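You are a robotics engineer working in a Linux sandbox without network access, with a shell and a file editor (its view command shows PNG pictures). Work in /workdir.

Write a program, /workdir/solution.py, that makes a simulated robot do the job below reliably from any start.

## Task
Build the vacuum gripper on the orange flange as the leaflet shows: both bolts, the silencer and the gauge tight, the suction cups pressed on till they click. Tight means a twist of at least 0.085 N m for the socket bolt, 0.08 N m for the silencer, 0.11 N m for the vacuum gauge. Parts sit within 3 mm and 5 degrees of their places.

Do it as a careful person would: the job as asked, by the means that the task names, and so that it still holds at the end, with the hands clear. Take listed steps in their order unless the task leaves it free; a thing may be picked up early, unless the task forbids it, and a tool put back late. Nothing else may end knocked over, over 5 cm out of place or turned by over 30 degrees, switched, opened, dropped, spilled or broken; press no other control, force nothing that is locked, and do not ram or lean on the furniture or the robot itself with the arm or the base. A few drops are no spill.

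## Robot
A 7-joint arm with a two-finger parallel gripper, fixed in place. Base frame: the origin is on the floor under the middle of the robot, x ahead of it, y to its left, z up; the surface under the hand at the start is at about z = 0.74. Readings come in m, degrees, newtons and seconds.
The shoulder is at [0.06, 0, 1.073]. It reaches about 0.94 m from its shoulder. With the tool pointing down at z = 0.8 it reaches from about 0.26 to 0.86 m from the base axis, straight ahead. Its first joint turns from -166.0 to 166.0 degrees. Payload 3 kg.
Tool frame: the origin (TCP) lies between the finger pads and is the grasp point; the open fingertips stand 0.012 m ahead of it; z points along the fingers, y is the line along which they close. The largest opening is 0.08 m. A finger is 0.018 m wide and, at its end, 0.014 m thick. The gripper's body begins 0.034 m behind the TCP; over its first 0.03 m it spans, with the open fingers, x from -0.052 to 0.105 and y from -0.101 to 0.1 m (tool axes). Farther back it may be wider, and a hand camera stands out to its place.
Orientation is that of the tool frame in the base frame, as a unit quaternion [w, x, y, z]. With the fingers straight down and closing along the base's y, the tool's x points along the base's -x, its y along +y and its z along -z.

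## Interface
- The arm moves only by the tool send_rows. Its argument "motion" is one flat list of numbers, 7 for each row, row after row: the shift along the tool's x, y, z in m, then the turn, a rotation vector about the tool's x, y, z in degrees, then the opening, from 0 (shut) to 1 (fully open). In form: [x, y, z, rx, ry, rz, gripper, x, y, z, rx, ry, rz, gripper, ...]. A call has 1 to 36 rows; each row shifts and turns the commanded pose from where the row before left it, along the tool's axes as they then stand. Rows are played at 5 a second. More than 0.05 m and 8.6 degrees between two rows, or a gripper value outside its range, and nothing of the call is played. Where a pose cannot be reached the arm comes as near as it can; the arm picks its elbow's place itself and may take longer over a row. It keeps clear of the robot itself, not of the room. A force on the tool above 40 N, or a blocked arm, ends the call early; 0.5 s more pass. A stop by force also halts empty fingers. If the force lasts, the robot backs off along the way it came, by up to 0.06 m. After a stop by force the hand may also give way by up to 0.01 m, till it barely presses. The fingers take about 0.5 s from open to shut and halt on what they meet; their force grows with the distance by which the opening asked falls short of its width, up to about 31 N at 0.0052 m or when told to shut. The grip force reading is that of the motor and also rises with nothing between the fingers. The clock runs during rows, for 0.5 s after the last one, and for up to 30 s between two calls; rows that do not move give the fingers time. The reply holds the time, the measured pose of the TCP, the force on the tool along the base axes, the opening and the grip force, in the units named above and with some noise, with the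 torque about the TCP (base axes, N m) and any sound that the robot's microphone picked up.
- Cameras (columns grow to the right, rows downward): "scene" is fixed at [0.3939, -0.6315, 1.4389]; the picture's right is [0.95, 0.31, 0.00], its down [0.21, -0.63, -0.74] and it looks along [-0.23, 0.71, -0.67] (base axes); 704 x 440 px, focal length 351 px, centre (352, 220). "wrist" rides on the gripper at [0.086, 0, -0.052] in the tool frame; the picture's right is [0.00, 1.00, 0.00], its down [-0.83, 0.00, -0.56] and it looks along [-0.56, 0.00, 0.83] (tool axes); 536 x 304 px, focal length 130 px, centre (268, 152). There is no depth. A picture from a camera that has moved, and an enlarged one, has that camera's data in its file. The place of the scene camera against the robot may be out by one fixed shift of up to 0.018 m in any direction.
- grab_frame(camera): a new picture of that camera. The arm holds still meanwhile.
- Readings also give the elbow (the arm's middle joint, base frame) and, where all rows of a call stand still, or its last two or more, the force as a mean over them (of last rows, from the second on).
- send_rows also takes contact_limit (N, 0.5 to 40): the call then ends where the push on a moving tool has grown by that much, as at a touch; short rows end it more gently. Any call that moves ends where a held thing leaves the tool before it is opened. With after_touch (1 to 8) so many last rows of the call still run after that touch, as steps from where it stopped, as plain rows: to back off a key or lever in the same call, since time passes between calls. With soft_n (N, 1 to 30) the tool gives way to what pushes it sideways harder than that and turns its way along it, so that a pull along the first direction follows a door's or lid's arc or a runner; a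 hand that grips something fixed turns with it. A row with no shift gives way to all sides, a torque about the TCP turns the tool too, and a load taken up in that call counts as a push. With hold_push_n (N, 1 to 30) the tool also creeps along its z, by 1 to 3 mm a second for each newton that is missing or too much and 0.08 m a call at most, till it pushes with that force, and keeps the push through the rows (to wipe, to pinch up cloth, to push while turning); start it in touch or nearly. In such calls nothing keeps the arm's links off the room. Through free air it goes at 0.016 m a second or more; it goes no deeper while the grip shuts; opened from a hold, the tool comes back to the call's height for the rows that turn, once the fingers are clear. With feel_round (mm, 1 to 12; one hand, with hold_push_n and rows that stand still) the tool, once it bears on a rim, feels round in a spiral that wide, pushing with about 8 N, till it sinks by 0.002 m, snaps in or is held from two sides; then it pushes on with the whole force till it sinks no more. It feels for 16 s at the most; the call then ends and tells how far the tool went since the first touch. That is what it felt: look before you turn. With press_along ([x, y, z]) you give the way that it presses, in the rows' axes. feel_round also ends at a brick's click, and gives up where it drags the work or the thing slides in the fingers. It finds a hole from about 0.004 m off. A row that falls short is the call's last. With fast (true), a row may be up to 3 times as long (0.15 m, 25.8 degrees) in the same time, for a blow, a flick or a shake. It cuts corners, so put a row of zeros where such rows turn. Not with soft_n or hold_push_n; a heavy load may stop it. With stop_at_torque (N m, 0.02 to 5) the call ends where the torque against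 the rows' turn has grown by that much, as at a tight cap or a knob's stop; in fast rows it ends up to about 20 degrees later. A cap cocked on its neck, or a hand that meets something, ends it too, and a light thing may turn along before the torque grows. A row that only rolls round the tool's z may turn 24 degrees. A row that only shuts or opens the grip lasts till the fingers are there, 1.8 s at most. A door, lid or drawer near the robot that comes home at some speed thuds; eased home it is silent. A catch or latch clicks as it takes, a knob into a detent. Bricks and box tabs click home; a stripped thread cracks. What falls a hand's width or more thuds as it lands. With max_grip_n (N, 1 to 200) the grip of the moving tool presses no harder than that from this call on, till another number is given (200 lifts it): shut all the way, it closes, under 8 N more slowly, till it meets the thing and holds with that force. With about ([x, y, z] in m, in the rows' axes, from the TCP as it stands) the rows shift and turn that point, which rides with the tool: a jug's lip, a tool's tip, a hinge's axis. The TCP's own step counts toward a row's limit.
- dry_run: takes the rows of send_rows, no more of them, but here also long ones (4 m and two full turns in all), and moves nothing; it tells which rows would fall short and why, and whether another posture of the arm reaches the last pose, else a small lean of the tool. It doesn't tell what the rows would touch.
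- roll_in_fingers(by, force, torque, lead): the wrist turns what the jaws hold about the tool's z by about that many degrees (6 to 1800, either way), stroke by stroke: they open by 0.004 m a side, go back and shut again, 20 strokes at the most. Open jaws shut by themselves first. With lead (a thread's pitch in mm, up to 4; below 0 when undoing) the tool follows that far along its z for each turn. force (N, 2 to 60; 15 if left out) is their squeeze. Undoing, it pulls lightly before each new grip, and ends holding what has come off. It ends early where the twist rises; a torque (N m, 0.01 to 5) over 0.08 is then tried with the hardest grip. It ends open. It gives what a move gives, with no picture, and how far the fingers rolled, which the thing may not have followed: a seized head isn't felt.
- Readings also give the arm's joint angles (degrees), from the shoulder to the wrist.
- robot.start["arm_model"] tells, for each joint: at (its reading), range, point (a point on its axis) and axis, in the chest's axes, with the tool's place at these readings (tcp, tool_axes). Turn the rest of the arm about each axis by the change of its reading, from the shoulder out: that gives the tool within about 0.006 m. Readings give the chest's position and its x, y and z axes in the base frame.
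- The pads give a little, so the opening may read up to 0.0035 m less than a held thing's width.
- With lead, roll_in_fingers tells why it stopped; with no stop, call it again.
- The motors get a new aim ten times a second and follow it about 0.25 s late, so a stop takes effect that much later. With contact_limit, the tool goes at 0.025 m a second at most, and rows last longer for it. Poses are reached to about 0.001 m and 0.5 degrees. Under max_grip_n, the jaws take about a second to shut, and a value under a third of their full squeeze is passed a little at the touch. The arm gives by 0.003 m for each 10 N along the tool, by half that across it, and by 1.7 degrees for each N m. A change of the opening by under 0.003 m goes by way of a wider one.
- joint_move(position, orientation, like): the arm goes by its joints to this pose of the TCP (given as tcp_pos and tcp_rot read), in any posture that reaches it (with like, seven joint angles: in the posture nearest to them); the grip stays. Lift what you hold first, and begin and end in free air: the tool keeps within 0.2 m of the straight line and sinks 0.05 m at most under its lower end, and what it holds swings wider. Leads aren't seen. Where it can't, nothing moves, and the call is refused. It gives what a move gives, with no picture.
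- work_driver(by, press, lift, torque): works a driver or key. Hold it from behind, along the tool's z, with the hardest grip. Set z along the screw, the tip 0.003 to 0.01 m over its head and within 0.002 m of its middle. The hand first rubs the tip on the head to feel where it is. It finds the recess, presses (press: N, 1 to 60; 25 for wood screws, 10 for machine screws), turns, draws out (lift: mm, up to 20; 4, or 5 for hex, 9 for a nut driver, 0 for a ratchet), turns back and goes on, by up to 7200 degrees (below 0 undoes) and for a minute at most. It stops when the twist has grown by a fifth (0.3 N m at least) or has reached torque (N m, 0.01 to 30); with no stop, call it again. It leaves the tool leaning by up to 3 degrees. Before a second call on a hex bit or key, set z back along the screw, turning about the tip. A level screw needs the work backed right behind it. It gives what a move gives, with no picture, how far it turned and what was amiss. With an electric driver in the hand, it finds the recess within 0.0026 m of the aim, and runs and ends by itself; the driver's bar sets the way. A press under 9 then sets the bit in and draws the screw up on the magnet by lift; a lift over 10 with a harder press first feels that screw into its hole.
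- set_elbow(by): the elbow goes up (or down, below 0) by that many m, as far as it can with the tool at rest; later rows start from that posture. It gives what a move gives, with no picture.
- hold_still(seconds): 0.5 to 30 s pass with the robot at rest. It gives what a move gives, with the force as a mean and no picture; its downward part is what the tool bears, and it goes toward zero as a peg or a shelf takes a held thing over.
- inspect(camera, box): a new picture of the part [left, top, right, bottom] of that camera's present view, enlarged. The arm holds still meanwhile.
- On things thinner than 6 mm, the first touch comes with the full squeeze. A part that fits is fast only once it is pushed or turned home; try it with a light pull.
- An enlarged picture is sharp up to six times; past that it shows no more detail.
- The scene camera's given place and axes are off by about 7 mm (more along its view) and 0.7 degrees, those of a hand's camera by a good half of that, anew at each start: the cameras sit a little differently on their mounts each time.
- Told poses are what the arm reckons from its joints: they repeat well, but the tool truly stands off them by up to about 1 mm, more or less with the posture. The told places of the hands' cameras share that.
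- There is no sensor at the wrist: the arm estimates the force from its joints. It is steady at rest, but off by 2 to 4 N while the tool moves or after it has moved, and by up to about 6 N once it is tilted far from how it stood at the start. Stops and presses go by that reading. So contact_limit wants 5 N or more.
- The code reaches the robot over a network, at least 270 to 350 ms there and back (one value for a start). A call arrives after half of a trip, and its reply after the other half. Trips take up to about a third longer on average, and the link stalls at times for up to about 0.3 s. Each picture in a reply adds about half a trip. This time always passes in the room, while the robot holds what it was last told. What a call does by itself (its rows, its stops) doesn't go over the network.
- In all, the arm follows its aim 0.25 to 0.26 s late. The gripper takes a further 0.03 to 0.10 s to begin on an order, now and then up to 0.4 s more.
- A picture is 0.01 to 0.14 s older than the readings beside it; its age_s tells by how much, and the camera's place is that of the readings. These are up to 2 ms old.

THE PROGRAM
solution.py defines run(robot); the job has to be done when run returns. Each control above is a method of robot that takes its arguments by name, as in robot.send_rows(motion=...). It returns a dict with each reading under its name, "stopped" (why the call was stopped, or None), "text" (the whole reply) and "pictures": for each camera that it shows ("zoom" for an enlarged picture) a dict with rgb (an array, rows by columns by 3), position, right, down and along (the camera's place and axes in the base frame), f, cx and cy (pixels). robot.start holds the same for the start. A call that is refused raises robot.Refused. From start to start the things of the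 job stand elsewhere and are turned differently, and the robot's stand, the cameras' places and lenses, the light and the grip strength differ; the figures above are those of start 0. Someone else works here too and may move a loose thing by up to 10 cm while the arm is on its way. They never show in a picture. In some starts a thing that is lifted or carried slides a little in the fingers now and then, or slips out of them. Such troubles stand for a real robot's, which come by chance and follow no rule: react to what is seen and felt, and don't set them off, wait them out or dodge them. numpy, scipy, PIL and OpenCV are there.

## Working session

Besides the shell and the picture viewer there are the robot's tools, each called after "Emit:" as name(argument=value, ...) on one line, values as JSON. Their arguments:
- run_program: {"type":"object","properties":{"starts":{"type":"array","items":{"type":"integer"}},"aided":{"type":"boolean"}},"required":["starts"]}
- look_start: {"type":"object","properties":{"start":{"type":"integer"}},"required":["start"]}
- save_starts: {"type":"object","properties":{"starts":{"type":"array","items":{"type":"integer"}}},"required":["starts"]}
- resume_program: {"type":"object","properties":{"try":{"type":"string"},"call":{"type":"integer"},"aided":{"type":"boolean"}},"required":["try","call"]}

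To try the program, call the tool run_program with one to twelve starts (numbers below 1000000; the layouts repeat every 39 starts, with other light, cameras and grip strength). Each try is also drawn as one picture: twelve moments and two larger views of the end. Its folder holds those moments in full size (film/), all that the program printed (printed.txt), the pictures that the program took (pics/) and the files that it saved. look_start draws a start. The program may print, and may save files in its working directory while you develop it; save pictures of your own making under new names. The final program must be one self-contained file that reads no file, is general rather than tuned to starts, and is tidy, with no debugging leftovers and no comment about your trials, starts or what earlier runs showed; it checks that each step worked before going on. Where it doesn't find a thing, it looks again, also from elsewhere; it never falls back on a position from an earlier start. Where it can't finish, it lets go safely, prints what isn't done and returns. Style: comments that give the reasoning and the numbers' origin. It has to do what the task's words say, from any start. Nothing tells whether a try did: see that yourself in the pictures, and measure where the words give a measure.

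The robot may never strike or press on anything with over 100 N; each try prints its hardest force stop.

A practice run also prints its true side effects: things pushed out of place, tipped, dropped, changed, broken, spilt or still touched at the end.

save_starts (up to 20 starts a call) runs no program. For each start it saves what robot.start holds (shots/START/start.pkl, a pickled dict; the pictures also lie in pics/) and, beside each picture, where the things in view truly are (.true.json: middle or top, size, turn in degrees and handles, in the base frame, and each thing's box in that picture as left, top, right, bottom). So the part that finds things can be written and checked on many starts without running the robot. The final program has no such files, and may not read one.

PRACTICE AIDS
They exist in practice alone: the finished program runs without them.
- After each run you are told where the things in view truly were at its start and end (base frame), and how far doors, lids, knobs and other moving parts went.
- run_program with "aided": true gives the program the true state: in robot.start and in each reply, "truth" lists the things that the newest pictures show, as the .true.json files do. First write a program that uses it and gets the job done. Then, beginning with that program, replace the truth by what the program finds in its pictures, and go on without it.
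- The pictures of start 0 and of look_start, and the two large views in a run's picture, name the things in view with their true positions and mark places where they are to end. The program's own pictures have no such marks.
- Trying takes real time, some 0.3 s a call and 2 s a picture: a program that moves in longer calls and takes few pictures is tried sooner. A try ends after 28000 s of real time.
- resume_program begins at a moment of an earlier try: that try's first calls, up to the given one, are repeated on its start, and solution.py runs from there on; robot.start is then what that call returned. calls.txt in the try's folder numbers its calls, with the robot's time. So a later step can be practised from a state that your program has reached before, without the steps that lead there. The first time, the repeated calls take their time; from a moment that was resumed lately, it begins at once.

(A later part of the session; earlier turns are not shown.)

```bash
cd /workdir && cat src/60_find.py src/70_cell.py
```

```text
# ---------------------------------------------------------------- finding the things

SEEN, CLOTH, RED, GREEN, BLUE, YELLOW, BRASS, WOOD, WHITE, GREY, DARK, BLACK = (1 << bit for bit in range(12))
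ANY_PAINT = (1 << 12) - 1


def spot_flange(view):
    """How well, and about where, a picture shows something orange with blue bench all round it."""
    ground = grid(span(-400, 1000, 4), span(-1000, 1000, 4), [BENCH + 22])[:, :, 0]
    pixels = view.project(ground)
    _, red, blue = np.moveaxis(view.sample(tints(view), pixels), -1, 0)
    orange = view.shows(pixels) & (red > 0.5) & (red < 1.3) & (blue < -0.15)
    bench = view.shows(pixels) & (blue - red > 0.08) & (blue > -0.02)
    radius = np.linalg.norm(grid(span(-120, 120, 4), span(-120, 120, 4)), axis=-1)

    def share(mask, within):
        return cv2.filter2D(mask.astype(np.float32), -1, (within / within.sum()).astype(np.float32))

    score = np.minimum(share(orange, radius < 42), 0.15) * share(bench, (radius > 70) & (radius < 115)) ** 3
    score = ndimage.gaussian_filter(score, 3)
    return score.max(), ground[np.unravel_index(score.argmax(), score.shape)]


def tints(view):
    """Logarithms of brightness, of red against green and of blue against green."""
    red, green, blue = np.moveaxis(np.log(view.smooth + 8), -1, 0)
    return np.dstack([green, red - green, blue - green])


def sort_paints(view, cloth):
    """Mark each pixel with its paints. They are told against the bench's blue, which cancels the light.

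    The bounds lie about midway between the values that the paints take in pictures.
    """
    tint = tints(view)
    bare = np.abs(tint[..., 1:] - cloth[1:]).max(-1) < 0.08
    light, red, blue = np.moveaxis(tint - (np.median(tint[bare], 0) if bare.mean() > 0.02 else cloth), -1, 0)
    neutral = (np.abs(red - 0.15) < 0.1) & (np.abs(blue + 0.13) < 0.12)
    dull = (np.abs(red) < 0.35) & (np.abs(blue) < 0.25)
    warm = (red > 0.22) & (red < 0.6)
    view.paints = (SEEN + CLOTH * ((np.abs(red + 0.02) < 0.09) & (np.abs(blue - 0.03) < 0.1) & (light > -0.75))
                   + RED * (red > 0.9) + GREEN * ((red < -0.4) & (blue < 0.0)) + BLUE * ((red < -0.15) & (blue > 0.28))
                   + YELLOW * (warm & (blue < -1.0)) + BRASS * (warm & (blue < -0.55))
                   + WOOD * (warm & (blue < -0.28) & (blue > -0.75))
                   + WHITE * (neutral & (light > 0.15)) + GREY * (neutral & (light > -0.7))
                   + DARK * (dull & (light < -0.35)) + BLACK * (dull & (light < -0.7))).astype(np.uint16)


def paints_at(view, points):
    """The paints that a picture shows at these points; 0 where it tells nothing."""
    pixels = view.project(points)
    shown = view.shows(pixels, 0)
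    column, row = np.moveaxis(np.rint(pixels * shown[..., None]).astype(int), -1, 0)
    return view.paints[row, column] * shown


def wipe(view, shape, pose, paints=ANY_PAINT):
    """Take the pixels that a known thing explains out of the search for others."""
    cover = np.zeros(view.paints.shape, np.uint8)
    for piece in shape.pieces(6.0):
        points = place(pose, piece)
        points = points[(points - view.pose[:3, 3]) @ view.pose[:3, 2] > 5]
        if len(points):
            cv2.fillConvexPoly(cover, cv2.convexHull(np.rint(view.project(points)).astype(np.int32)), 1)
    cover = cv2.dilate(cover, np.ones((5, 5), np.uint8)) > 0
    view.paints[cover & (view.paints & paints > 0)] = 0


class Kind:
    """A kind of thing.

    patches: (paint, points) that tell it in pictures; the first is the one that is looked for.
    paints:  all that it shows.
    tilts:   the angles of its axis from upright at which it can rest on the bench.
    spin:    after how many degrees about its axis it looks the same again; 0 if it is round.
    """

    def __init__(self, name, shape, patches, paints, tilts=(0,), spin=0):
        self.name, self.shape, self.patches, self.paints = name, shape, patches, paints
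        self.tilts, self.spin = tilts, spin
        self.skin = shape.skin(4.0 if shape.length < 100 else 10.0)
        self.middle = np.array([0, 0, shape.length / 2])
        self.rests = []
        for tilt in tilts:
            rest = turn(x=-tilt) @ shift(*-self.middle)
            self.rests.append(raised(rest, -place(rest, self.skin)[:, 2].min()))

    def likeness(self, poses, views):
        """For each pose, how far the pictures show the patches in their paints (0 to 1)."""
        poses, product = np.array(poses), 1.0
        for paint, points in self.patches:
            world = points @ poses[:, :3, :3].transpose(0, 2, 1) + poses[:, None, :3, 3]
            seen = np.concatenate([paints_at(view, world) for view in views], 1)
            # A patch that is hidden in nearly all pictures counts as half missing.
            doubt = 0.2 * len(points)
            product = product * ((seen & paint > 0).sum(1) + doubt / 2) / ((seen > 0).sum(1) + doubt)
        return product ** (1 / len(self.patches))


class Thing:
    def __init__(self, kind, pose, mounted=False):
        self.kind, self.pose, self.mounted = kind, pose, mounted

    @property
    def middle(self):
        return place(self.pose, self.kind.middle)

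    @property
    def skin(self):
        return place(self.pose, self.kind.skin)

    @property
    def body(self):
        return self.kind.shape, self.pose


def around(half_x, half_y):
    """Points on the bench round a rectangle."""
    return np.r_[dots(span(-half_x, half_x, 30), (-half_y, half_y), [0]), dots((-half_x, half_x), span(-half_y, half_y, 8), [0])]


def hoops(*levels):
    return np.concatenate([hoop(radius, z) for radius, z in levels])


METAL = WHITE | GREY | BLACK
flange_kind = Kind("flange", FLANGE, [], METAL | WOOD | BRASS)
leaflet_kind = Kind("leaflet", LEAFLET, [(GREY, dots(span(-208, 208, 26), [0], (5, 12, 60))),
                                         (CLOTH, np.r_[dots(span(-208, 208, 26), [-6], [-4]),
                                                       dots((-223, 223), [0], span(4, 40, 6))])], ANY_PAINT, [34], 360)
key_kind = Kind("hex key", KEY, [(YELLOW, dots((-6, 6), span(-25, 25, 7), (81, 93)))], YELLOW | BRASS | GREY | BLACK, spin=180)
block_kind = Kind("drilled block", BLOCK, [(WOOD, dots(span(-64, 64, 16), (-20, -10, 10, 20), (3, 21))),
                                           (YELLOW, place(KEY_SEAT, hoops((5, 82), (5, 92))))], WOOD | BRASS | BLACK, spin=360)
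board_kind = Kind("peg board", BOARD, [(WOOD, dots(span(-91, 91, 13), (-18, -8, 8, 18), [6]))], WOOD | METAL, spin=180)
stand_kind = Kind("gauge stand", STAND, [(WOOD, hoops((9, 10), (17, 10))), (CLOTH, hoops((30, 5)))], WOOD | BRASS | BLACK)
plate_kind = Kind("gripper plate", PLATE,
                  [(GREY, dots(span(-78, 78, 13), (-37, -14, 14, 37), [7])), (BRASS, hoop(5, 20, *PORT_PLACE, 3)),
                   (BRASS, np.concatenate([dots([x], [y], span(12, 42, 6)) for x, y in STEM_PLACES]))],
                  METAL | BRASS | WOOD | BLUE, spin=360)
disc_kind = Kind("adapter disc", DISC, [(RED, hoops((12.5, 14), (26, 14), (26, 2)))], RED | BLACK)
cup_kind = Kind("suction cup", CUP, [(GREEN, hoops((5, 2), (5, 7), (11, 15.6), (8, 22), (13.5, 25)))], GREEN | BLACK, (0, 180, 80))
gauge_kind = Kind("vacuum gauge", GAUGE, [(WHITE | DARK, hoops((5, 27), (10, 27), (13, 17), (13, 22))),
                                          (DARK, hoops((14.2, 18), (14.2, 25))), (WHITE, hoops((6, 27), (10.5, 27)))],
                  METAL | BRASS | WOOD, (0, 180, 90, 55))
silencer_kind = Kind("silencer", SILENCER, [(GREY, hoops((5, 27), (11, 26), (11.5, 14), (11.5, 2)))], METAL, (0, 180, 90))
cartridge_kind = Kind("ejector cartridge", CARTRIDGE, [(BLUE, hoops(*[(4, z) for z in span(2, 34, 5)]))], BLUE | BLACK, (0, 180, 90))
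bolt_kind = Kind("socket bolt", BOLT, [(BLACK, hoops(*[(1.2, z) for z in span(2, 24, 4)], (3.2, 27), (3.2, 31)))], BLACK, (0, 180, 86))

# Large things come first, since they explain pixels that look like the small ones.
INVENTORY = ((block_kind, 1), (board_kind, 1), (plate_kind, 1), (disc_kind, 1), (stand_kind, 1), (cup_kind, 4),
             (gauge_kind, 1), (silencer_kind, 1), (cartridge_kind, 1), (bolt_kind, 2))


def floor_at(points, things):
    """The height of what would bear a part at these places: the bench, or a flat thing on it."""
    floor = np.full(points.shape[:-1], BENCH)
    for thing in things:
        local = place(invert(thing.pose), points)[..., :2]
        for low, high in thing.kind.shape.slabs if thing.kind not in (key_kind, leaflet_kind) else ():
            over = ((local > low[:2]) & (local < high[:2])).all(-1)
            floor[over] = np.maximum(floor[over], thing.pose[2, 3] + high[2])
    return floor


def sweep(kind, rest, spot, views, reach, spin=360):
    """The likest pose of a thing that rests near `spot`, and its likeness."""
    size = np.ptp(place(rest, kind.skin)[:, :2], axis=0).max() / 2
    turning = kind.spin or 0 < tilt_of(rest) < 179
    swing = spin / 2 if turning else 0
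    while True:
        step = reach / 4
        twist = np.degrees(step / size)
        offsets = dots(span(-reach, reach, step), span(-reach, reach, step), [0])
        poses = np.array([spot @ turn(z=angle) for angle in (span(-swing, swing, twist) if swing else [0])])
        poses = np.repeat(poses[None], len(offsets), 0)
        poses[..., :3, 3] += offsets[:, None]
        poses = poses.reshape(-1, 4, 4)
        scores = kind.likeness(poses @ rest, views)
        # Of poses that score alike, the middle one is the best guess.
        best = poses[scores >= scores.max() - 0.005]
        spot = best[np.linalg.norm(best[:, :3, 3] - best[:, :3, 3].mean(0), axis=1).argmin()]
        if step < 1.2:
            return spot @ rest, scores.max()
        reach, swing = 1.4 * step, 1.4 * twist * bool(swing)


def settle(kind, pose, views, things, reaches=(2.5, 1.5, 1.0, 0.7)):
    """Fit a resting thing by its edges: it may shift and turn on the bench, but hardly rise."""
    level = invert(pose) @ shift(*place(pose, kind.middle))
    turning = kind.spin or 1 < tilt_of(pose) < 179
    near = [thing.body for thing in things if np.linalg.norm(thing.middle - pose[:3, 3]) < 200]
    return Fit(kind.shape, pose, views, (4, 4, 1.5, 0, 0, 5 * bool(turning)), near, reaches, level)


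class Search:
    """Finds things on the bench in a set of painted views, round those that are known."""

    STEP = 3.0

    def __init__(self, views, flange, known):
        self.views, self.things = views, []
        # The bench is 1.3 m wide and 0.7 m deep, with the flange near its middle.
        self.ground = place(flange, grid(span(-600, 700, self.STEP), span(-400, 450, self.STEP), [-50])[:, :, 0])
        cloth = sum(paints_at(view, self.ground) & CLOTH > 0 for view in views) > 0
        patches, _ = ndimage.label(ndimage.binary_opening(cloth, iterations=3))
        largest = np.argwhere(patches == np.bincount(patches.ravel())[1:].argmax() + 1)
        area = cv2.fillConvexPoly(np.zeros(cloth.shape, np.uint8), cv2.convexHull(largest[:, ::-1].astype(np.int32)), 1)
        self.area = ndimage.binary_erosion(area, iterations=3)
        for thing in known:
            self.add(thing)

    def add(self, thing):
        self.things.append(thing)
        for view in self.views:
            wipe(view, *thing.body, thing.kind.paints)

    def spots(self, kind, count):
        """Places where all views agree on the kind's paint."""
        paint, points = kind.patches[0]
        floor = self.ground.copy()
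        floor[..., 2] = floor_at(floor, self.things)
        votes = 0
        for rest in kind.rests:
            seen = np.array([paints_at(view, floor + UP * place(rest, points)[:, 2].mean()) for view in self.views])
            votes = np.maximum(votes, ((seen & paint > 0).sum(0) / ((seen > 0).sum(0) + 0.5)) ** 2)
        size = np.linalg.norm(points[:, :2], axis=1).mean() / self.STEP
        votes = ndimage.gaussian_filter(votes * self.area, max(0.7, 0.7 * size))
        peaks = (votes == ndimage.maximum_filter(votes, int(size) + 5)) & (votes > 0.15 * votes.max())
        return floor[peaks][np.argsort(-votes[peaks])[:count]]

    def find(self, kind, count):
        """Add up to `count` things of a kind."""
        guesses = []
        for spot in self.spots(kind, count + 3):
            reach = 40 if kind.spin else 12
            for rest in kind.rests:
                pose, likeness = sweep(kind, rest, shift(*spot), self.views, reach)
                if likeness > 0.45:
                    fit = settle(kind, pose, self.views, self.things)
                    # Where two ways of standing look alike, upright is the likelier.
                    merit = likeness * (0.3 + fit.support) * (1.0 if tilt_of(rest) < 1 else 0.9)
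                    guesses.append((merit, Thing(kind, fit.pose)))
        self.guesses = sorted(guesses, key=lambda guess: -guess[0])
        for merit, thing in self.guesses:
            if count and merit > 0.55 and kind.likeness([thing.pose], self.views)[0] > 0.45 and all(
                    np.linalg.norm(thing.middle - other.middle) > 10 for other in self.things):
                thing.merit = merit
                self.add(thing)
                count -= 1
                if kind is block_kind:
                    seat = thing.pose @ KEY_SEAT
                    poses = spun(seat, 90, 2)
                    self.add(Thing(key_kind, poses[int(np.argmax(key_kind.likeness(poses, self.views)))]))
# ---------------------------------------------------------------- knowing the bench and moving over it

class Cell:
    """The arm, its camera and what is known of the things on the bench."""

    def __init__(self, robot):
        self.arm = Arm(robot)
        self.camera = HandCamera(self.arm)
        self.things = []
        self.flange = self.cloth = self.search = None
        # The thing in the fingers, its pose in the tool's frame, and how it was taken.
        self.held = self.grip = self.grasp = None

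    def loose(self, kind):
        return [thing for thing in self.things if thing.kind is kind and not thing.mounted]

    def others(self, *but):
        return [thing for thing in self.things if thing is not self.held and thing not in but]

    def obstacles(self, *but):
        return np.concatenate([thing.skin for thing in self.others(*but)])

    # -- clearance

    def room(self, tool, opening, points, load=False):
        """The least gap between `points` or the bench and a hand that comes in along its own axis."""
        slabs = np.array(finger_slabs(opening) + HAND_SLABS, float)
        if load:
            skin = place(self.grip, self.held.kind.skin)
            slabs = np.r_[slabs, [[skin.min(0), skin.max(0)]]]
        lowest = (tool[2, 3] + (slabs * tool[2, :3]).min(1).sum(1)).min() - BENCH
        local = place(invert(tool), points)
        local = local[(np.abs(local[:, :2]) < 150).all(1) & (local[:, 2] < slabs[:, 1, 2].max() + 30)]
        slabs[:, 0, 2] = -1000
        outside = np.maximum(np.maximum(slabs[:, :1] - local, local - slabs[:, 1:]), 0)
        return min(np.sqrt((outside ** 2).sum(2).min(initial=900)), 3 * lowest)

    def reachable(self, tool, points):
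        """Whether the arm gets there with its wrist, some 65 mm in radius, clear of everything."""
        posture = self.arm.posture(tool)
        if posture is None:
            return False
        wrist = posture[1][5]
        return wrist[2] > BENCH + 100 and np.linalg.norm(points - wrist, axis=1).min() > 90

    def within_reach(self, tool, radius):
        """The same pose, drawn in to at most `radius` from the shoulder."""
        out = (tool[:3, 3] - self.arm.shoulder) * [1, 1, 0]
        return shift(*(out * min(0.0, radius / np.linalg.norm(out) - 1))) @ tool

    def travel(self, goal, speed=200.0):
        """Go up, across and down to the goal, no higher than is needed to pass over everything."""
        arm, start = self.arm, self.arm.aim
        points = self.obstacles() if self.things else np.zeros((0, 3))
        for height in max(start[2, 3], goal[2, 3]) + np.arange(0, 300, 15):
            first, last = (raised(pose, height - pose[2, 3]) for pose in (start, goal))
            # At full stretch the hand cannot turn, so it is drawn in first.
            stops = [first, self.within_reach(first, 740), self.within_reach(last, 740), last]
            way = [pose for a, b in zip(stops, stops[1:])
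                   for pose in arm.between(a, b, lambda far, angle: 1 + int(max(far / 12, angle / 6)))]
            if all(self.room(pose, arm.width, points, self.held is not None) > 14 for pose in way):
                stops = [stop for stop, before in zip(stops + [goal], [start] + stops) if max(gap(stop, before)) > 0.01]
                return arm.go(*stops, speed=speed)
        raise Trouble("there is no clear way for the hand")

    # -- looking

    def paint(self, view):
        sort_paints(view, self.cloth)
        tool = self.camera.tool_at(view)
        wipe(view, Shape(slabs=finger_slabs(self.arm.width)), tool)
        if self.held:
            wipe(view, self.held.kind.shape, tool @ self.grip)
        return view

    def look_at(self, *bodies):
        """A close-up of (shape, pose) bodies or of points; it knows what the hand hides in it."""
        points = np.concatenate([place(body[1], body[0].skin(8)) if isinstance(body, tuple) else body for body in bodies])
        margin = dots((-6, 6), (-6, 6), (-6, 6))
        view = self.camera.close_up((points[:, None] + margin).reshape(-1, 3))
        view.tool = self.camera.tool_at(view)
        view.screens = [(hand_shape(self.arm.width), view.tool)]
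        return view

    def all_in_place(self):
        """Whether the loose things near the hand are still there: none shows bare bench instead."""
        view = self.paint(self.camera.whole())
        for thing in self.others():
            if not thing.mounted and np.linalg.norm((thing.middle - self.arm.pose[:3, 3])[:2]) < 200:
                seen = paints_at(view, place(thing.pose, thing.kind.patches[0][1]))
                if (seen & CLOTH > 0).mean() > 0.85:
                    return False
        return True

    def find_flange(self):
        arm, camera = self.arm, self.camera
        _, spot = spot_flange(View(arm.robot.start["pictures"]["wrist"]))
        spot[2] = FLANGE_TOP
        facing = azimuth(spot - arm.shoulder) + 180
        arm.go(hand_pose(spot + 200 * UP, facing) @ shift(x=20), speed=200)
        view = camera.close_up(spot + dots((-90, 90), (-90, 90), (-40, 0)))
        pose = search(FLANGE_FACE, shift(*spot), [view], 55)
        pose = best_of(FLANGE, spun(pose @ turn(z=facing + 90), 90, 1.5), [view], blur=0.8)
        pose = Fit(FLANGE, pose, [view], (3, 3, 5, 0, 0, 3)).pose
        pose = raised(pose, FLANGE_TOP - pose[2, 3])
        views = []
        for swing, back, up in ((90, 0, 95), (0, 0, 95), (0, 70, 110), (-90, 70, 95), (-90, 0, 95), (-180, 0, 95)):
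            arm.go(hand_pose(pose[:3, 3] + up * UP, facing - swing) @ shift(x=-back), speed=200)
            views.append(camera.close_up(place(pose, dots((-55, 55), (-45, 45), (-42, 0)))))
        camera.correction, pose, _ = calibrate(views, pose)
        self.flange = Thing(flange_kind, pose, mounted=True)
        self.things = [self.flange]

    def survey(self):
        """Look over the whole bench from 280 mm up and find all that is not yet built in."""
        flange = self.flange.pose
        known = [thing for thing in self.things if thing.mounted]
        views = []
        for x, y in ((-170, -30), (40, -30), (250, -30), (0, 110)):
            self.travel(self.within_reach(hand_pose(place(flange, (x, y, 230)), azimuth(flange[:, 0]) - 90), 740))
            views.append(self.camera.mosaic())
        if self.cloth is None:
            pixels = views[1].project(place(flange, grid(span(-200, 300, 10), span(-200, 150, 10), [-50])[:, :, 0]))
            self.cloth = np.median(views[1].sample(tints(views[1]), pixels)[views[1].shows(pixels)], 0)
        views = [self.paint(view) for view in views]
        self.search = Search(views, flange, known)
        if not any(thing.kind is leaflet_kind for thing in known):
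            pose, _ = sweep(leaflet_kind, turn(x=-34), flange @ shift(0, 220, -50), views, 100, 60)
            self.search.add(Thing(leaflet_kind, pose, mounted=True))
        for kind, count in INVENTORY:
            count -= sum(thing.kind is kind for thing in known + [self.held] if thing)
            if count:
                self.search.find(kind, count)
        self.things = self.search.things + [self.held] * bool(self.held)
```

```bash
cd /workdir && cat src/80_hand.py
```

```text
# ---------------------------------------------------------------- picking up and putting down

class Grasp:
    """Where the fingers take a kind.

    level: the height on its axis where they touch it, and width: how wide it is there.
    depth, aside: where that point lies on the pads, which reach 12 mm ahead of the TCP and 9 to each side.
    """

    def __init__(self, level, width, depth, aside=0.0, play=10.0):
        self.level, self.width, self.depth, self.aside, self.opening = level, width, depth, aside, width + play

    def at_the_tips(self, depth, aside):
        return Grasp(self.level, self.width, depth, aside, self.opening - self.width)

    def tool(self, pose, yaw, lean):
        return hand_pose(place(pose, (0, 0, self.level)), yaw, lean) @ shift(self.aside, 0, -self.depth)


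GRASPS = {
    disc_kind: Grasp(9, 57, 6, play=13),
    plate_kind: Grasp(20, 20, 6),  # by the boss, with the tips above the dowels; the plate itself is too wide
    bolt_kind: Grasp(29, 10, 5, aside=3.5),  # by the head, off the pads' middle so that they pass the boss
    key_kind: Grasp(87, 18, 0, play=18),
    cartridge_kind: Grasp(30, 12, 6),
    silencer_kind: Grasp(21, 26, 6),
    gauge_kind: Grasp(21, 29, 7),
    cup_kind: Grasp(25, 30, -2),
}
NECK_GRASP = Grasp(5, 13.4, 5)  # for a cup that stands on its rim


def upright_lean(grip):
    """How the hand leans when the part that it holds so stands upright."""
    return np.degrees(np.arctan2(grip[0, 2], -grip[2, 2]))


def backed(tool, by):
    return tool @ shift(z=-by)


class Handler(Cell):
    """Takes things, watches them in the fingers and puts them down."""

    def near(self, thing):
        return [other.body for other in self.others(thing)
                if other.kind is not leaflet_kind and np.linalg.norm(other.middle - thing.middle) < 200]

    def strain(self, tool):
        """A small cost that keeps the wrist mid-range, and a leaning hand in the arm's plane."""
        sideways = np.sin(np.radians(yaw_of(tool) - azimuth(tool[:3, 3] - self.arm.shoulder)))
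        return abs(self.arm.wrist_turn(tool) + 45) / 200 + abs(sideways * tool[2, 0]) * 2

    # -- taking

    def plan_grasp(self, thing, things=None, leans=None):
        """(grasp, yaw, lean) with room for the hand and a view of the thing, or None.

        A thing that is not upright is taken as nearly along its own axis as the bench allows.
        """
        kind, pose, tilt = thing.kind, thing.pose, tilt_of(thing.pose)
        things = [other for other in (self.others() if things is None else things)
                  if other is not thing and (other.kind is leaflet_kind or np.linalg.norm(other.middle - thing.middle) < 400)]
        points = np.concatenate([thing.skin] + [other.skin for other in things])
        screens = [other.body for other in things if other.kind is not leaflet_kind]
        grasp = NECK_GRASP if kind is cup_kind and tilt > 135 else GRASPS[kind]
        inward = azimuth(self.arm.shoulder - pose[:3, 3])
        yaws = azimuth(pose[:, 0]) + np.array([90, -90]) if kind is key_kind else inward + np.arange(0, 360, 10)
        if 20 < tilt < 160:
            yaws = azimuth(pose[:, 2]) + np.array([180, 0])
        if leans is None:
            leans = (0, 10, -10, 20, -20, 30, -30, 40) if tilt < 20 else (56, 50, 45, 0, 15, -15)
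        for least in (2.5, 1.0):
            for lean in leans:
                plans = [(grasp, yaw, lean) for yaw in yaws if lean < 45 or abs(wrap(yaw - inward)) < 41]
                if lean or tilt > 20:
                    plans += [(grasp.at_the_tips(depth, aside * np.sign(lean)), yaw, lean)
                              for _, yaw, _ in plans for depth, aside in ((7, 3), (9, 5.5))]
                rated = []
                for plan in plans:
                    tool = plan[0].tool(pose, *plan[1:])
                    room = self.room(tool, grasp.opening, points)
                    if room > least and self.room(tool, grasp.width + 2, thing.skin) > 0.5:
                        rated.append((self.strain(tool) + plan[0].depth / 4 - min(room, 4.5), len(rated), tool, plan))
                for _, _, tool, plan in sorted(rated)[:24]:
                    hover = backed(tool, 60)
                    eye = (hover @ self.camera.MOUNT)[:3, 3]
                    if (all(self.room(raised(hover, by), grasp.opening, points) > 3 for by in (20, 45))
                            and self.reachable(tool, points) and self.reachable(raised(hover, 30), points)
                            and in_sight(thing.skin[::5], eye, screens).mean() > 0.6):
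                        return plan
        return None

    def freedom(self, thing):
        """How a resting thing may differ from its guess: a shift, and turns about the bench's axes."""
        lying = 20 < tilt_of(thing.pose) < 160
        turns = thing.kind.spin or thing.kind is disc_kind or lying
        return 2, 2, 1, 4 * lying, 4 * lying, 3 * bool(turns)

    def fit_resting(self, thing, pose, views):
        level = invert(pose) @ shift(*place(pose, thing.kind.middle))
        return Fit(thing.kind.shape, pose, views, self.freedom(thing), self.near(thing), about=level)

    def first_look(self, thing):
        kind = thing.kind
        view = self.look_at(thing.body)
        poses = [thing.pose, search(kind.shape, thing.pose, [view], 5, self.near(thing))]
        if kind is disc_kind:
            # Its four holes differ only in size, so each of four ways round is tried.
            pose = best_of(DISC, spun(poses[1], 45, 1.5), [view])
            poses = [pose @ turn(z=angle) for angle in (0, 90, 180, 270)]
        fit = max((self.fit_resting(thing, pose, [view]) for pose in poses), key=lambda fit: fit.support)
        if fit.support < 0.45:
            raise Trouble(f"the {kind.name} is not where it was seen")
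        thing.pose = fit.pose
        return view

    def pick(self, thing, plan):
        arm, kind = self.arm, thing.kind
        grasp, yaw, lean = plan
        if kind is key_kind or 20 < tilt_of(thing.pose) < 160:
            heading = (lambda: azimuth(thing.pose[:, 0])) if kind is key_kind else (lambda: azimuth(thing.pose[:, 2]))
            yaw -= heading()
        else:
            heading = float

        def tool():
            return grasp.tool(thing.pose, yaw + heading(), lean)

        arm.opening = grasp.opening
        self.travel(backed(tool(), 60))
        if not self.all_in_place():
            raise Trouble("something on the bench has been moved")
        views = [self.first_look(thing)]
        arm.go(backed(tool(), 22), speed=80)
        # A second look on the way down gives the height as well.
        views.append(self.look_at(thing.body))
        fit = self.fit_resting(thing, thing.pose, views)
        if fit.support < 0.4:
            raise Trouble(f"the {kind.name} is not where it was seen")
        thing.pose = fit.pose
        arm.home_in(tool(), -tool()[:3, 2], within=0.6)
        views.append(self.look_at(thing.body))
        thing.pose = self.fit_resting(thing, thing.pose, views).pose
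        grip = invert(views[-1].tool) @ thing.pose
        grip[1, 3] -= place(grip, (0, 0, grasp.level))[1]  # the fingers centre it
        arm.jaws(0, 200)
        self.held, self.grip, self.grasp = thing, grip, grasp
        self.withdraw(35)
        self.check_grip()

    def withdraw(self, by):
        """Leave straight up if there is room, else the way the fingers point."""
        arm, points = self.arm, self.obstacles()
        ways = [[raised(arm.aim, part) for part in span(4, by, 10)],
                [backed(raised(arm.aim, 4), part) for part in span(0, by, 10)]]
        rooms = [min(self.room(tool, arm.width, points) for tool in way) for way in ways]
        way = ways[0] if self.held and rooms[0] > min(2.0, rooms[1] - 0.5) else ways[1]
        arm.go(way[0], way[-1], speed=50)

    def check_grip(self):
        """Find the held thing in the fingers again; it may have slid or be gone."""
        arm, kind = self.arm, self.held.kind
        if abs(arm.width - self.grasp.width) > 5:
            raise Trouble(f"the {kind.name} is not in the fingers as it should be")
        view = self.look_at((kind.shape, arm.pose @ self.grip))
        spin = 3 * bool(kind.spin or kind is disc_kind)
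        about = invert(self.grip)
        fit = Fit(kind.shape, view.tool @ self.grip, [view], (0.3, 1, 1, 1, 3, spin), about=about)
        # Between flat pads a thing can shift in their plane and swing about the closing line.
        slid = [view.tool @ shift(x, 0, z) @ turn(y=angle) @ self.grip
                for x in span(-6, 6, 1) for z in span(-8, 8, 1) for angle in span(-16, 16, 2)]
        other = Fit(kind.shape, best_of(kind.shape, slid, [view]), [view], (2, 1, 2, 1, 3, spin), about=about)
        if other.support > fit.support + 0.1:
            fit = other
        if fit.support < 0.35:
            raise Trouble(f"the {kind.name} does not show in the fingers as it should")
        self.grip = invert(view.tool) @ fit.pose

    # -- putting down

    def holding(self, pose, yaw):
        """The tool's pose with the held part at `pose`, turned about its axis to bring the hand to `yaw`."""
        if yaw is not None:
            pose = pose @ turn(z=yaw - yaw_of(pose @ invert(self.grip)))
        return pose @ invert(self.grip)

    def plan_placing(self, pose, yaws):
        """[yaw] at which the hand has the most room to come down to `pose` and open, or []."""
        points, opening = self.obstacles(), self.grasp.opening - 2
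        points = points[np.linalg.norm(points - pose[:3, 3], axis=1) < 350]
        rated = []
        for yaw in yaws:
            tool = self.holding(pose, yaw)
            room = min(self.room(raised(tool, by), opening, points) for by in (0, 12, 30))
            if room > 1.0:
                rated.append((self.strain(tool) - min(room, 6), len(rated), tool, yaw))
        for _, _, tool, yaw in sorted(rated):
            if self.reachable(tool, points) and self.reachable(raised(tool, 80), points):
                return [yaw]
        return []

    def bring(self, base, seat, entry, yaw):
        """Bring the held part to 3 mm over the place where it meets `base`, `entry` above its `seat` there.

        Part and base are measured by the same camera in the same posture, so the errors of both cancel.
        Returns the tool's pose with the part at its seat.
        """
        arm = self.arm

        def tool(height):
            return raised(self.holding(base.pose @ seat, yaw), height)

        self.travel(tool(entry + 55))
        views = []
        for height in (55, 14):
            if views:
                arm.go(tool(entry + height), speed=60)
            self.check_grip()
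            views.append(self.look_at(base.body))
            views[-1].screens.append((self.held.kind.shape, views[-1].tool @ self.grip))
            pose = base.pose if base.mounted else search(base.kind.shape, base.pose, views, 5)
            fit = Fit(base.kind.shape, pose, views, (1, 1, 0.5 * len(views), 0, 0, 0.3 if base.mounted else 2), self.near(base))
            if fit.support < 0.35:
                raise Trouble(f"the {base.kind.name} does not show where it should")
            base.pose = fit.pose
        arm.home_in(tool(entry + 3), UP, self.grip[:3, 3])
        return tool(0)

    def let_go(self):
        arm, thing = self.arm, self.held
        thing.pose = arm.pose @ self.grip
        arm.jaws(self.grasp.opening - 2)
        self.held = None
        return thing

    def free_spots(self, radius):
        """Places on the bare bench for a thing of this radius, the roomiest in easy reach first."""
        spots = self.search.ground[::6, ::6][ndimage.binary_erosion(self.search.area, iterations=15 + int(radius / 3))[::6, ::6]]
        # The plate's place over the flange counts as taken from the start.
        taken = np.r_[self.obstacles(), place(self.flange.pose, plate_kind.skin)][:, :2]
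        room = cKDTree(taken).query(spots[:, :2])[0] - radius
        out = np.linalg.norm((spots - self.arm.shoulder)[:, :2], axis=1)
        merit = np.minimum(room, 110) - np.abs(out - 600) / 4 - np.linalg.norm(spots - self.arm.pose[:3, 3], axis=1) / 20
        usable = (room > 20) & (out > 400) & (out < 720)
        return spots[usable][np.argsort(-merit[usable])]

    def put_down(self):
        """Set the held thing on a free place: upright if the hand can lean so far, else as near to that as it can."""
        arm, thing, points = self.arm, self.held, self.obstacles()
        skin = place(self.grip, thing.kind.skin)
        upright = upright_lean(self.grip)
        # A cup let go at up to 105 degrees is well past tipping over, and comes to lie on its side.
        tilts = [0] + [tilt for tilt in thing.kind.tilts if 20 < tilt < 160] + [92, 100, 105] * (thing.kind is cup_kind) + [180]
        spots = self.free_spots(np.linalg.norm(thing.kind.skin[:, :2], axis=1).max())
        for tilt in tilts:
            lean = upright - np.sign(upright) * tilt
            for spot in spots[:90:3] if -42 < lean < 57 else ():
                inward = azimuth(arm.shoulder - spot)
                # A lying thing's top is to point away from the robot, where the hand can come at it steeply.
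                swings = (0, 30, -30, 60, -60, 90, -90) if tilt in (0, 180) else np.array([0, 20, -20]) + 180 * (upright > 0)
                for swing, drop in itertools.product(swings, (0, 4 * (tilt > 0))):
                    tool = hand_pose((0, 0, 0), inward + swing, lean)
                    foot = place(tool, skin)
                    tool = shift(*(spot - [*foot[:, :2].mean(0), foot[:, 2].min() - drop])) @ tool
                    if (all(self.room(raised(tool, by), self.grasp.opening, points) > 2 for by in (0, 25))
                            and self.reachable(tool, points) and self.reachable(raised(tool, 80), points)):
                        self.travel(raised(tool, 35))
                        arm.go(raised(tool, 8), speed=50)
                        arm.lower(raised(tool, -2.5 * (not drop)), 6, speed=8)
                        self.let_go()
                        self.withdraw(50)
                        if tilt or tilt_of(thing.pose) > 5:
                            self.survey()
                        return
        raise Trouble(f"there is no place to put the {thing.kind.name} down")
```

```bash
cd /workdir && cat src/90_job.py; cat dev/t2.py dev/off.py ov.py last.sh blob.sh
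```

```text
# ---------------------------------------------------------------- the job

# Heights of the parts' undersides over the plate's: where they first meet it, and where they end.
BOLT_ENTRY, BOLT_RESTING, BOLT_SEAT = 7.0, -15.0, -19.0
CARTRIDGE_ENTRY, CARTRIDGE_SEAT = 26.5, 7.0
SILENCER_ENTRY, SILENCER_RESTING, SILENCER_SEAT = 43.0, 23.4, 19.5
GAUGE_ENTRY, GAUGE_RESTING, GAUGE_SEAT = 37.6, 35.5, 32.6
CUP_ENTRY, CUP_SEAT = 46.5, 40.3
SMALL_PARTS = (bolt_kind, cartridge_kind, silencer_kind, gauge_kind, cup_kind)
ALL_ROUND = np.arange(0, 360, 5)


class Job(Handler):

    def __init__(self, robot):
        super().__init__(robot)
        self.plate = self.key_seat = None

    # -- getting hold of a part

    def make_room(self, thing):
        """Move away the small part that is most in the way of this one."""
        neighbours = [other for other in self.others(thing) if other.kind in SMALL_PARTS + (disc_kind,) and not other.mounted]
        neighbours.sort(key=lambda other: np.linalg.norm(other.middle - thing.middle))
        for count in (1, 2, 3):
            for away in itertools.combinations(neighbours[:4], count):
                if self.plan_grasp(thing, self.others(*away)):
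                    for other in away:
                        plan = self.plan_grasp(other)
                        if plan:
                            self.pick(other, plan)
                            return self.put_down()
        raise Trouble(f"the hand cannot get at the {thing.kind.name}")

    def fetch(self, kind, pose, yaws, steepest=32):
        """Take a loose part so that it can be put at `pose`, regrasping as needed. Returns the hand's yaw there."""
        for _ in range(7):
            loose = sorted(self.loose(kind), key=lambda thing: round(tilt_of(thing.pose) / 45))
            if not loose:
                raise Trouble(f"no loose {kind.name} is to be seen")
            thing, plan = next(((thing, plan) for thing in loose if (plan := self.plan_grasp(thing))), (loose[0], None))
            if not plan:
                self.make_room(thing)
                continue
            self.pick(thing, plan)
            if abs(upright_lean(self.grip)) < steepest:
                for yaw in self.plan_placing(pose, yaws):
                    return yaw
            self.put_down()
        raise Trouble(f"no way was found to hold the {kind.name} upright")

    def clear_under_plate(self):
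        """Move the parts that the hand could not well reach once the plate is on."""
        plate = Thing(plate_kind, raised(self.flange.pose, DISC.length))
        for _ in range(10):
            later = [thing for thing in self.others() if thing.kind is not plate_kind] + [plate]
            for thing in self.others():
                if thing.kind in SMALL_PARTS and np.linalg.norm((thing.middle - plate.middle)[:2]) < 170:
                    fixed = [other for other in later if other.kind not in SMALL_PARTS]
                    if not self.plan_grasp(thing, fixed, (0, 10, -10, 20, -20)):
                        plan = self.plan_grasp(thing)
                        if plan:
                            self.pick(thing, plan)
                            self.put_down()
                        else:
                            self.make_room(thing)
                        break
            else:
                return

    # -- putting it in

    def short_of(self, tool):
        return self.arm.pose[2, 3] - tool[2, 3]

    def feel_in(self, tool, force):
        """Search in a small spiral for the hole that the part has missed."""
        arm = self.arm
        arm.leave_to("send_rows", motion=[0.0] * 7 * 5, hold_push_n=force, feel_round=3,
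                     press_along=[float(value) for value in -arm.aim[2, :3]])

    def insert(self, base, seat, entry, yaw, force=12):
        """Put the held part on its seat in `base`; the depth reached tells whether it went in."""
        for attempt in range(3):
            tool = self.bring(base, seat, entry, yaw)
            self.arm.lower(raised(tool, -2.5), force)
            if self.short_of(tool) > 1.5 and attempt:
                self.feel_in(tool, force)
            if self.short_of(tool) < 1.5:
                return tool
            self.arm.go(raised(self.arm.aim, 20), speed=30)
        raise Trouble(f"the {self.held.kind.name} does not go in")

    def leave(self, pose):
        """Let go of the part, which is now built in, and draw back."""
        thing = self.let_go() if self.held else None
        thing.pose, thing.mounted = pose, True
        self.withdraw(55)
        return thing

    def height_over(self, base, thing):
        """How high a built-in part stands over `base`, and how well it shows, in a picture of both."""
        view = self.look_at(base.body)
        pose = Fit(base.kind.shape, base.pose, [view], (1, 1, 1, 0, 0, 0.3), self.near(base)).pose
        guess = pose @ invert(base.pose) @ thing.pose
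        view = self.look_at(thing.body)
        near = self.near(thing)
        guess = best_of(thing.kind.shape, [raised(guess, by) for by in span(-6, 6, 0.4)], [view], near)
        fit = Fit(thing.kind.shape, guess, [view], (0.2, 0.2, 2, 0, 0, 0), near)
        return (invert(pose) @ fit.pose)[2, 3], fit.support

    def confirm(self, base, thing):
        height, support = self.height_over(base, thing)
        if support < 0.3 or abs(height - (invert(base.pose) @ thing.pose)[2, 3]) > 2.0:
            thing.mounted = False
            raise Trouble(f"the {thing.kind.name} does not show at its seat")

    def mount(self, kind, base, seat, entry, yaws=ALL_ROUND, force=12):
        yaw = self.fetch(kind, base.pose @ seat, yaws)
        self.insert(base, seat, entry - seat[2, 3], yaw, force)
        thing = self.leave(base.pose @ seat)
        self.confirm(base, thing)
        return thing

    # -- the leaflet's steps

    def fit_disc(self):
        self.mount(disc_kind, self.flange, np.eye(4), 24, [None])

    def fit_plate(self):
        self.clear_under_plate()
        self.plate = self.mount(plate_kind, self.flange, shift(z=DISC.length), 24, [None], 14)

    def set_bolt(self, x, y):
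        self.mount(bolt_kind, self.plate, shift(x, y, BOLT_RESTING), BOLT_ENTRY, force=8)

    def take_key(self):
        if not self.held:
            keys = self.loose(key_kind)
            plan = keys and self.plan_grasp(keys[0], leans=[0])
            if not plan:
                raise Trouble("the hand cannot get at the hex key")
            self.pick(keys[0], plan)
            spin = azimuth((invert(self.loose(block_kind)[0].pose) @ keys[0].pose)[:, 0])
            self.key_seat = KEY_SEAT @ turn(z=spin)

    def tighten_bolt(self, x, y):
        arm, plate = self.arm, self.plate
        self.take_key()
        head = BOLT_RESTING + BOLT.length
        for yaw in self.plan_placing(plate.pose @ shift(x, y, head + 5), ALL_ROUND):
            self.bring(plate, shift(x, y, head), 3, yaw)
        for _ in range(9):
            reply = arm.leave_to("work_driver", by=3600, press=10, lift=5, torque=0.25)
            tip = (invert(plate.pose) @ arm.pose @ self.grip)[2, 3]
            # At the end the tip stands some 4 mm deep in a head that bears on the plate.
            if reply["stopped"] and "twist" in reply["stopped"] and tip < BOLT_SEAT + BOLT.length - 2.5:
                arm.go(raised(arm.aim, 30), speed=25)
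                return
            arm.go(raised(arm.aim, 8), speed=20)
            self.check_grip()
            above = self.holding(plate.pose @ shift(x, y, head + 4), yaw_of(arm.pose))
            arm.go(raised(above, 7), speed=30)
            arm.home_in(above, UP, self.grip[:3, 3], within=0.7)
        raise Trouble("the bolt does not come tight")

    def return_key(self):
        self.insert(self.loose(block_kind)[0], self.key_seat, 17, None, force=7)
        self.let_go()
        self.withdraw(50)

    def fit_cartridge(self):
        self.mount(cartridge_kind, self.plate, shift(z=CARTRIDGE_SEAT), CARTRIDGE_ENTRY, force=14)

    def screw_on(self, kind, x, y, entry, resting, seat, lead, torque):
        arm, plate, grasp = self.arm, self.plate, GRASPS[kind]
        thing = next((thing for thing in self.things if thing.kind is kind and thing.mounted), None)
        if not thing:
            thing = self.mount(kind, plate, shift(x, y, resting), entry, force=8)
        # It is taken anew, square and centred, since the wrist turns it about the tool's axis.
        points = self.obstacles()
        tools = [grasp.tool(plate.pose @ shift(x, y, (resting + seat) / 2 + 1), yaw, 0) for yaw in ALL_ROUND]
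        tool = min(tools, key=lambda tool: self.strain(tool) - min(self.room(tool, grasp.opening, points), 4))
        arm.opening = grasp.opening
        self.travel(raised(tool, 25))
        arm.home_in(tool, UP)
        for _ in range(4):
            reply = arm.leave_to("roll_in_fingers", by=1440, force=15, torque=torque, lead=lead)
            arm.opening = arm.width
            if reply["stopped"]:
                break
        self.withdraw(55)
        thing.pose = plate.pose @ shift(x, y, seat)
        height, _ = self.height_over(plate, thing)
        if not reply["stopped"] or height > seat + 1.3:
            raise Trouble(f"the {kind.name} does not come tight")

    def press_cup(self, x, y):
        self.mount(cup_kind, self.plate, shift(x, y, CUP_SEAT), CUP_ENTRY, force=18)

    # -- the whole

    def steps(self):
        yield "finding the flange", self.find_flange, ()
        yield "looking over the bench", self.survey, ()
        yield "the adapter disc", self.fit_disc, ()
        yield "the gripper plate", self.fit_plate, ()
        for number, spot in enumerate(BOLT_PLACES, 1):
            yield f"putting in bolt {number}", self.set_bolt, spot
        for number, spot in enumerate(BOLT_PLACES, 1):
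            yield f"tightening bolt {number}", self.tighten_bolt, spot
        yield "putting the key back", self.return_key, ()
        yield "the ejector cartridge", self.fit_cartridge, ()
        yield "the silencer", self.screw_on, (silencer_kind, 0, 0, SILENCER_ENTRY, SILENCER_RESTING, SILENCER_SEAT, 1.4, 0.18)
        yield "the vacuum gauge", self.screw_on, (gauge_kind, *PORT_PLACE, GAUGE_ENTRY, GAUGE_RESTING, GAUGE_SEAT, 1.0, 0.22)
        for number, spot in enumerate(STEM_PLACES, 1):
            yield f"suction cup {number}", self.press_cup, spot

    def recover(self):
        """After trouble: get clear, empty the fingers and look over the bench again."""
        arm = self.arm
        arm.leave_to("hold_still", seconds=1.0)
        if self.held and arm.width < 3:
            self.things.remove(self.held)
            self.held = None
        arm.go(raised(arm.aim, 40), speed=40)
        if self.held and self.held.kind is not key_kind:
            self.put_down()
        if not self.held:
            arm.jaws(60)
        if self.flange:
            self.survey()

    def attempt(self, name, step, given):
        for count in range(5):
            try:
                if count:
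                    self.recover()
                step(*given)
                return True
            except (Trouble, self.arm.robot.Refused) as trouble:
                print(f"{name}: {trouble}")
        return False

    def work(self):
        steps = list(self.steps())
        while steps and self.attempt(*steps[0]):
            steps.pop(0)
        self.arm.go(raised(self.arm.aim, 60))
        print("Not done: " + ", ".join(name for name, _, _ in steps) if steps else "The gripper is built.")


def run(robot):
    Job(robot).work()
exec(open('/workdir/dev/off.py').read())
import tl,json
K={k.name:k for k in list(globals().values()) if isinstance(k,Kind)}
def world(s):
    class R: start=pickle.load(open(f'/workdir/shots/{s}/start.pkl','rb'))
    j=Job(R); T={}
    for cam in('scene','wrist'):
        for t in json.load(open(f'/workdir/shots/{s}/pics/000_{cam}.true.json'))['things']: T[(t['name'],tuple(t['centre']))]=t
    for t in T.values():
        if t['name'] not in K or t['name']=='leaflet': continue
        k=K[t['name']]; c=1000*np.array(t['centre'])
        j.things.append(Thing(k,shift(c[0],c[1],1000*t['foot_top_z'][0])@turn(z=t['yaw'])@k.rests[1 if t['tilt']>90 else 0]))
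    return j
if __name__=='__main__':
  for lean in (0,10,20,30,35,40,45):
    j=world(0); print(lean,max(r for r in range(700,950,2) if j.arm.posture(hand_pose((60+r,0,766),0,lean))),end='; ')
  print()
  for s in range(39):
    j=world(s); out=[]
    for t in j.things:
        if t.kind in GRASPS:
            p=j.plan_grasp(t)
            if not p or p[2]: out.append(f"{t.kind.name.split()[-1][:5]}{'^' if tilt_of(t.pose)>90 else ''}@{np.linalg.norm((t.middle-j.arm.shoulder)[:2]):.0f}:{p and p[2]}")
    print(s,*out,end=' | ')
import pickle,glob,sys,time
sys.path[:0]=['/workdir/dev','/workdir']
from mont import mont
exec(''.join(open(f).read() for f in sorted(glob.glob('/workdir/src/*.py')))+open('/workdir/dev/dbg.py').read())
np.set_printoptions(suppress=True,linewidth=200,precision=2)
def mk(d,corr=None):
    v=View.__new__(View); v.__dict__.update(d); v.smooth=cv2.GaussianBlur(v.rgb.astype(np.float32),(0,0),.7)
    if corr is not None: v.pose=v.told@corr
    return v
import sys,glob
sys.path.insert(0,'/workdir/dev')
from mont import mont
from PIL import Image
d=sys.argv[1] if '/' in sys.argv[1] else glob.glob(f'/workdir/runs/{sys.argv[1]}*')[0]
ims=[];lab=[]
for a in sys.argv[2:]:
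    f=(glob.glob(f'{d}/o{int(a):03d}_*') if a.isdigit() else glob.glob(f'{d}/{a}*'))[0]
    im=Image.open(f); 
    if im.size[0]>1072: im=im.crop((im.size[0]-1072,0,im.size[0],608))
    ims.append(im.resize((536,304),Image.LANCZOS)); lab.append(f.split('/')[-1])
mont(ims,3 if len(ims)>4 else 2,labels=lab)
#!/bin/bash
ls -d /workdir/runs/* | sort | tail -1
#!/bin/bash
echo "BLOB='$(base64 -w0 $1)'" > /workdir/dev/blob.py
```

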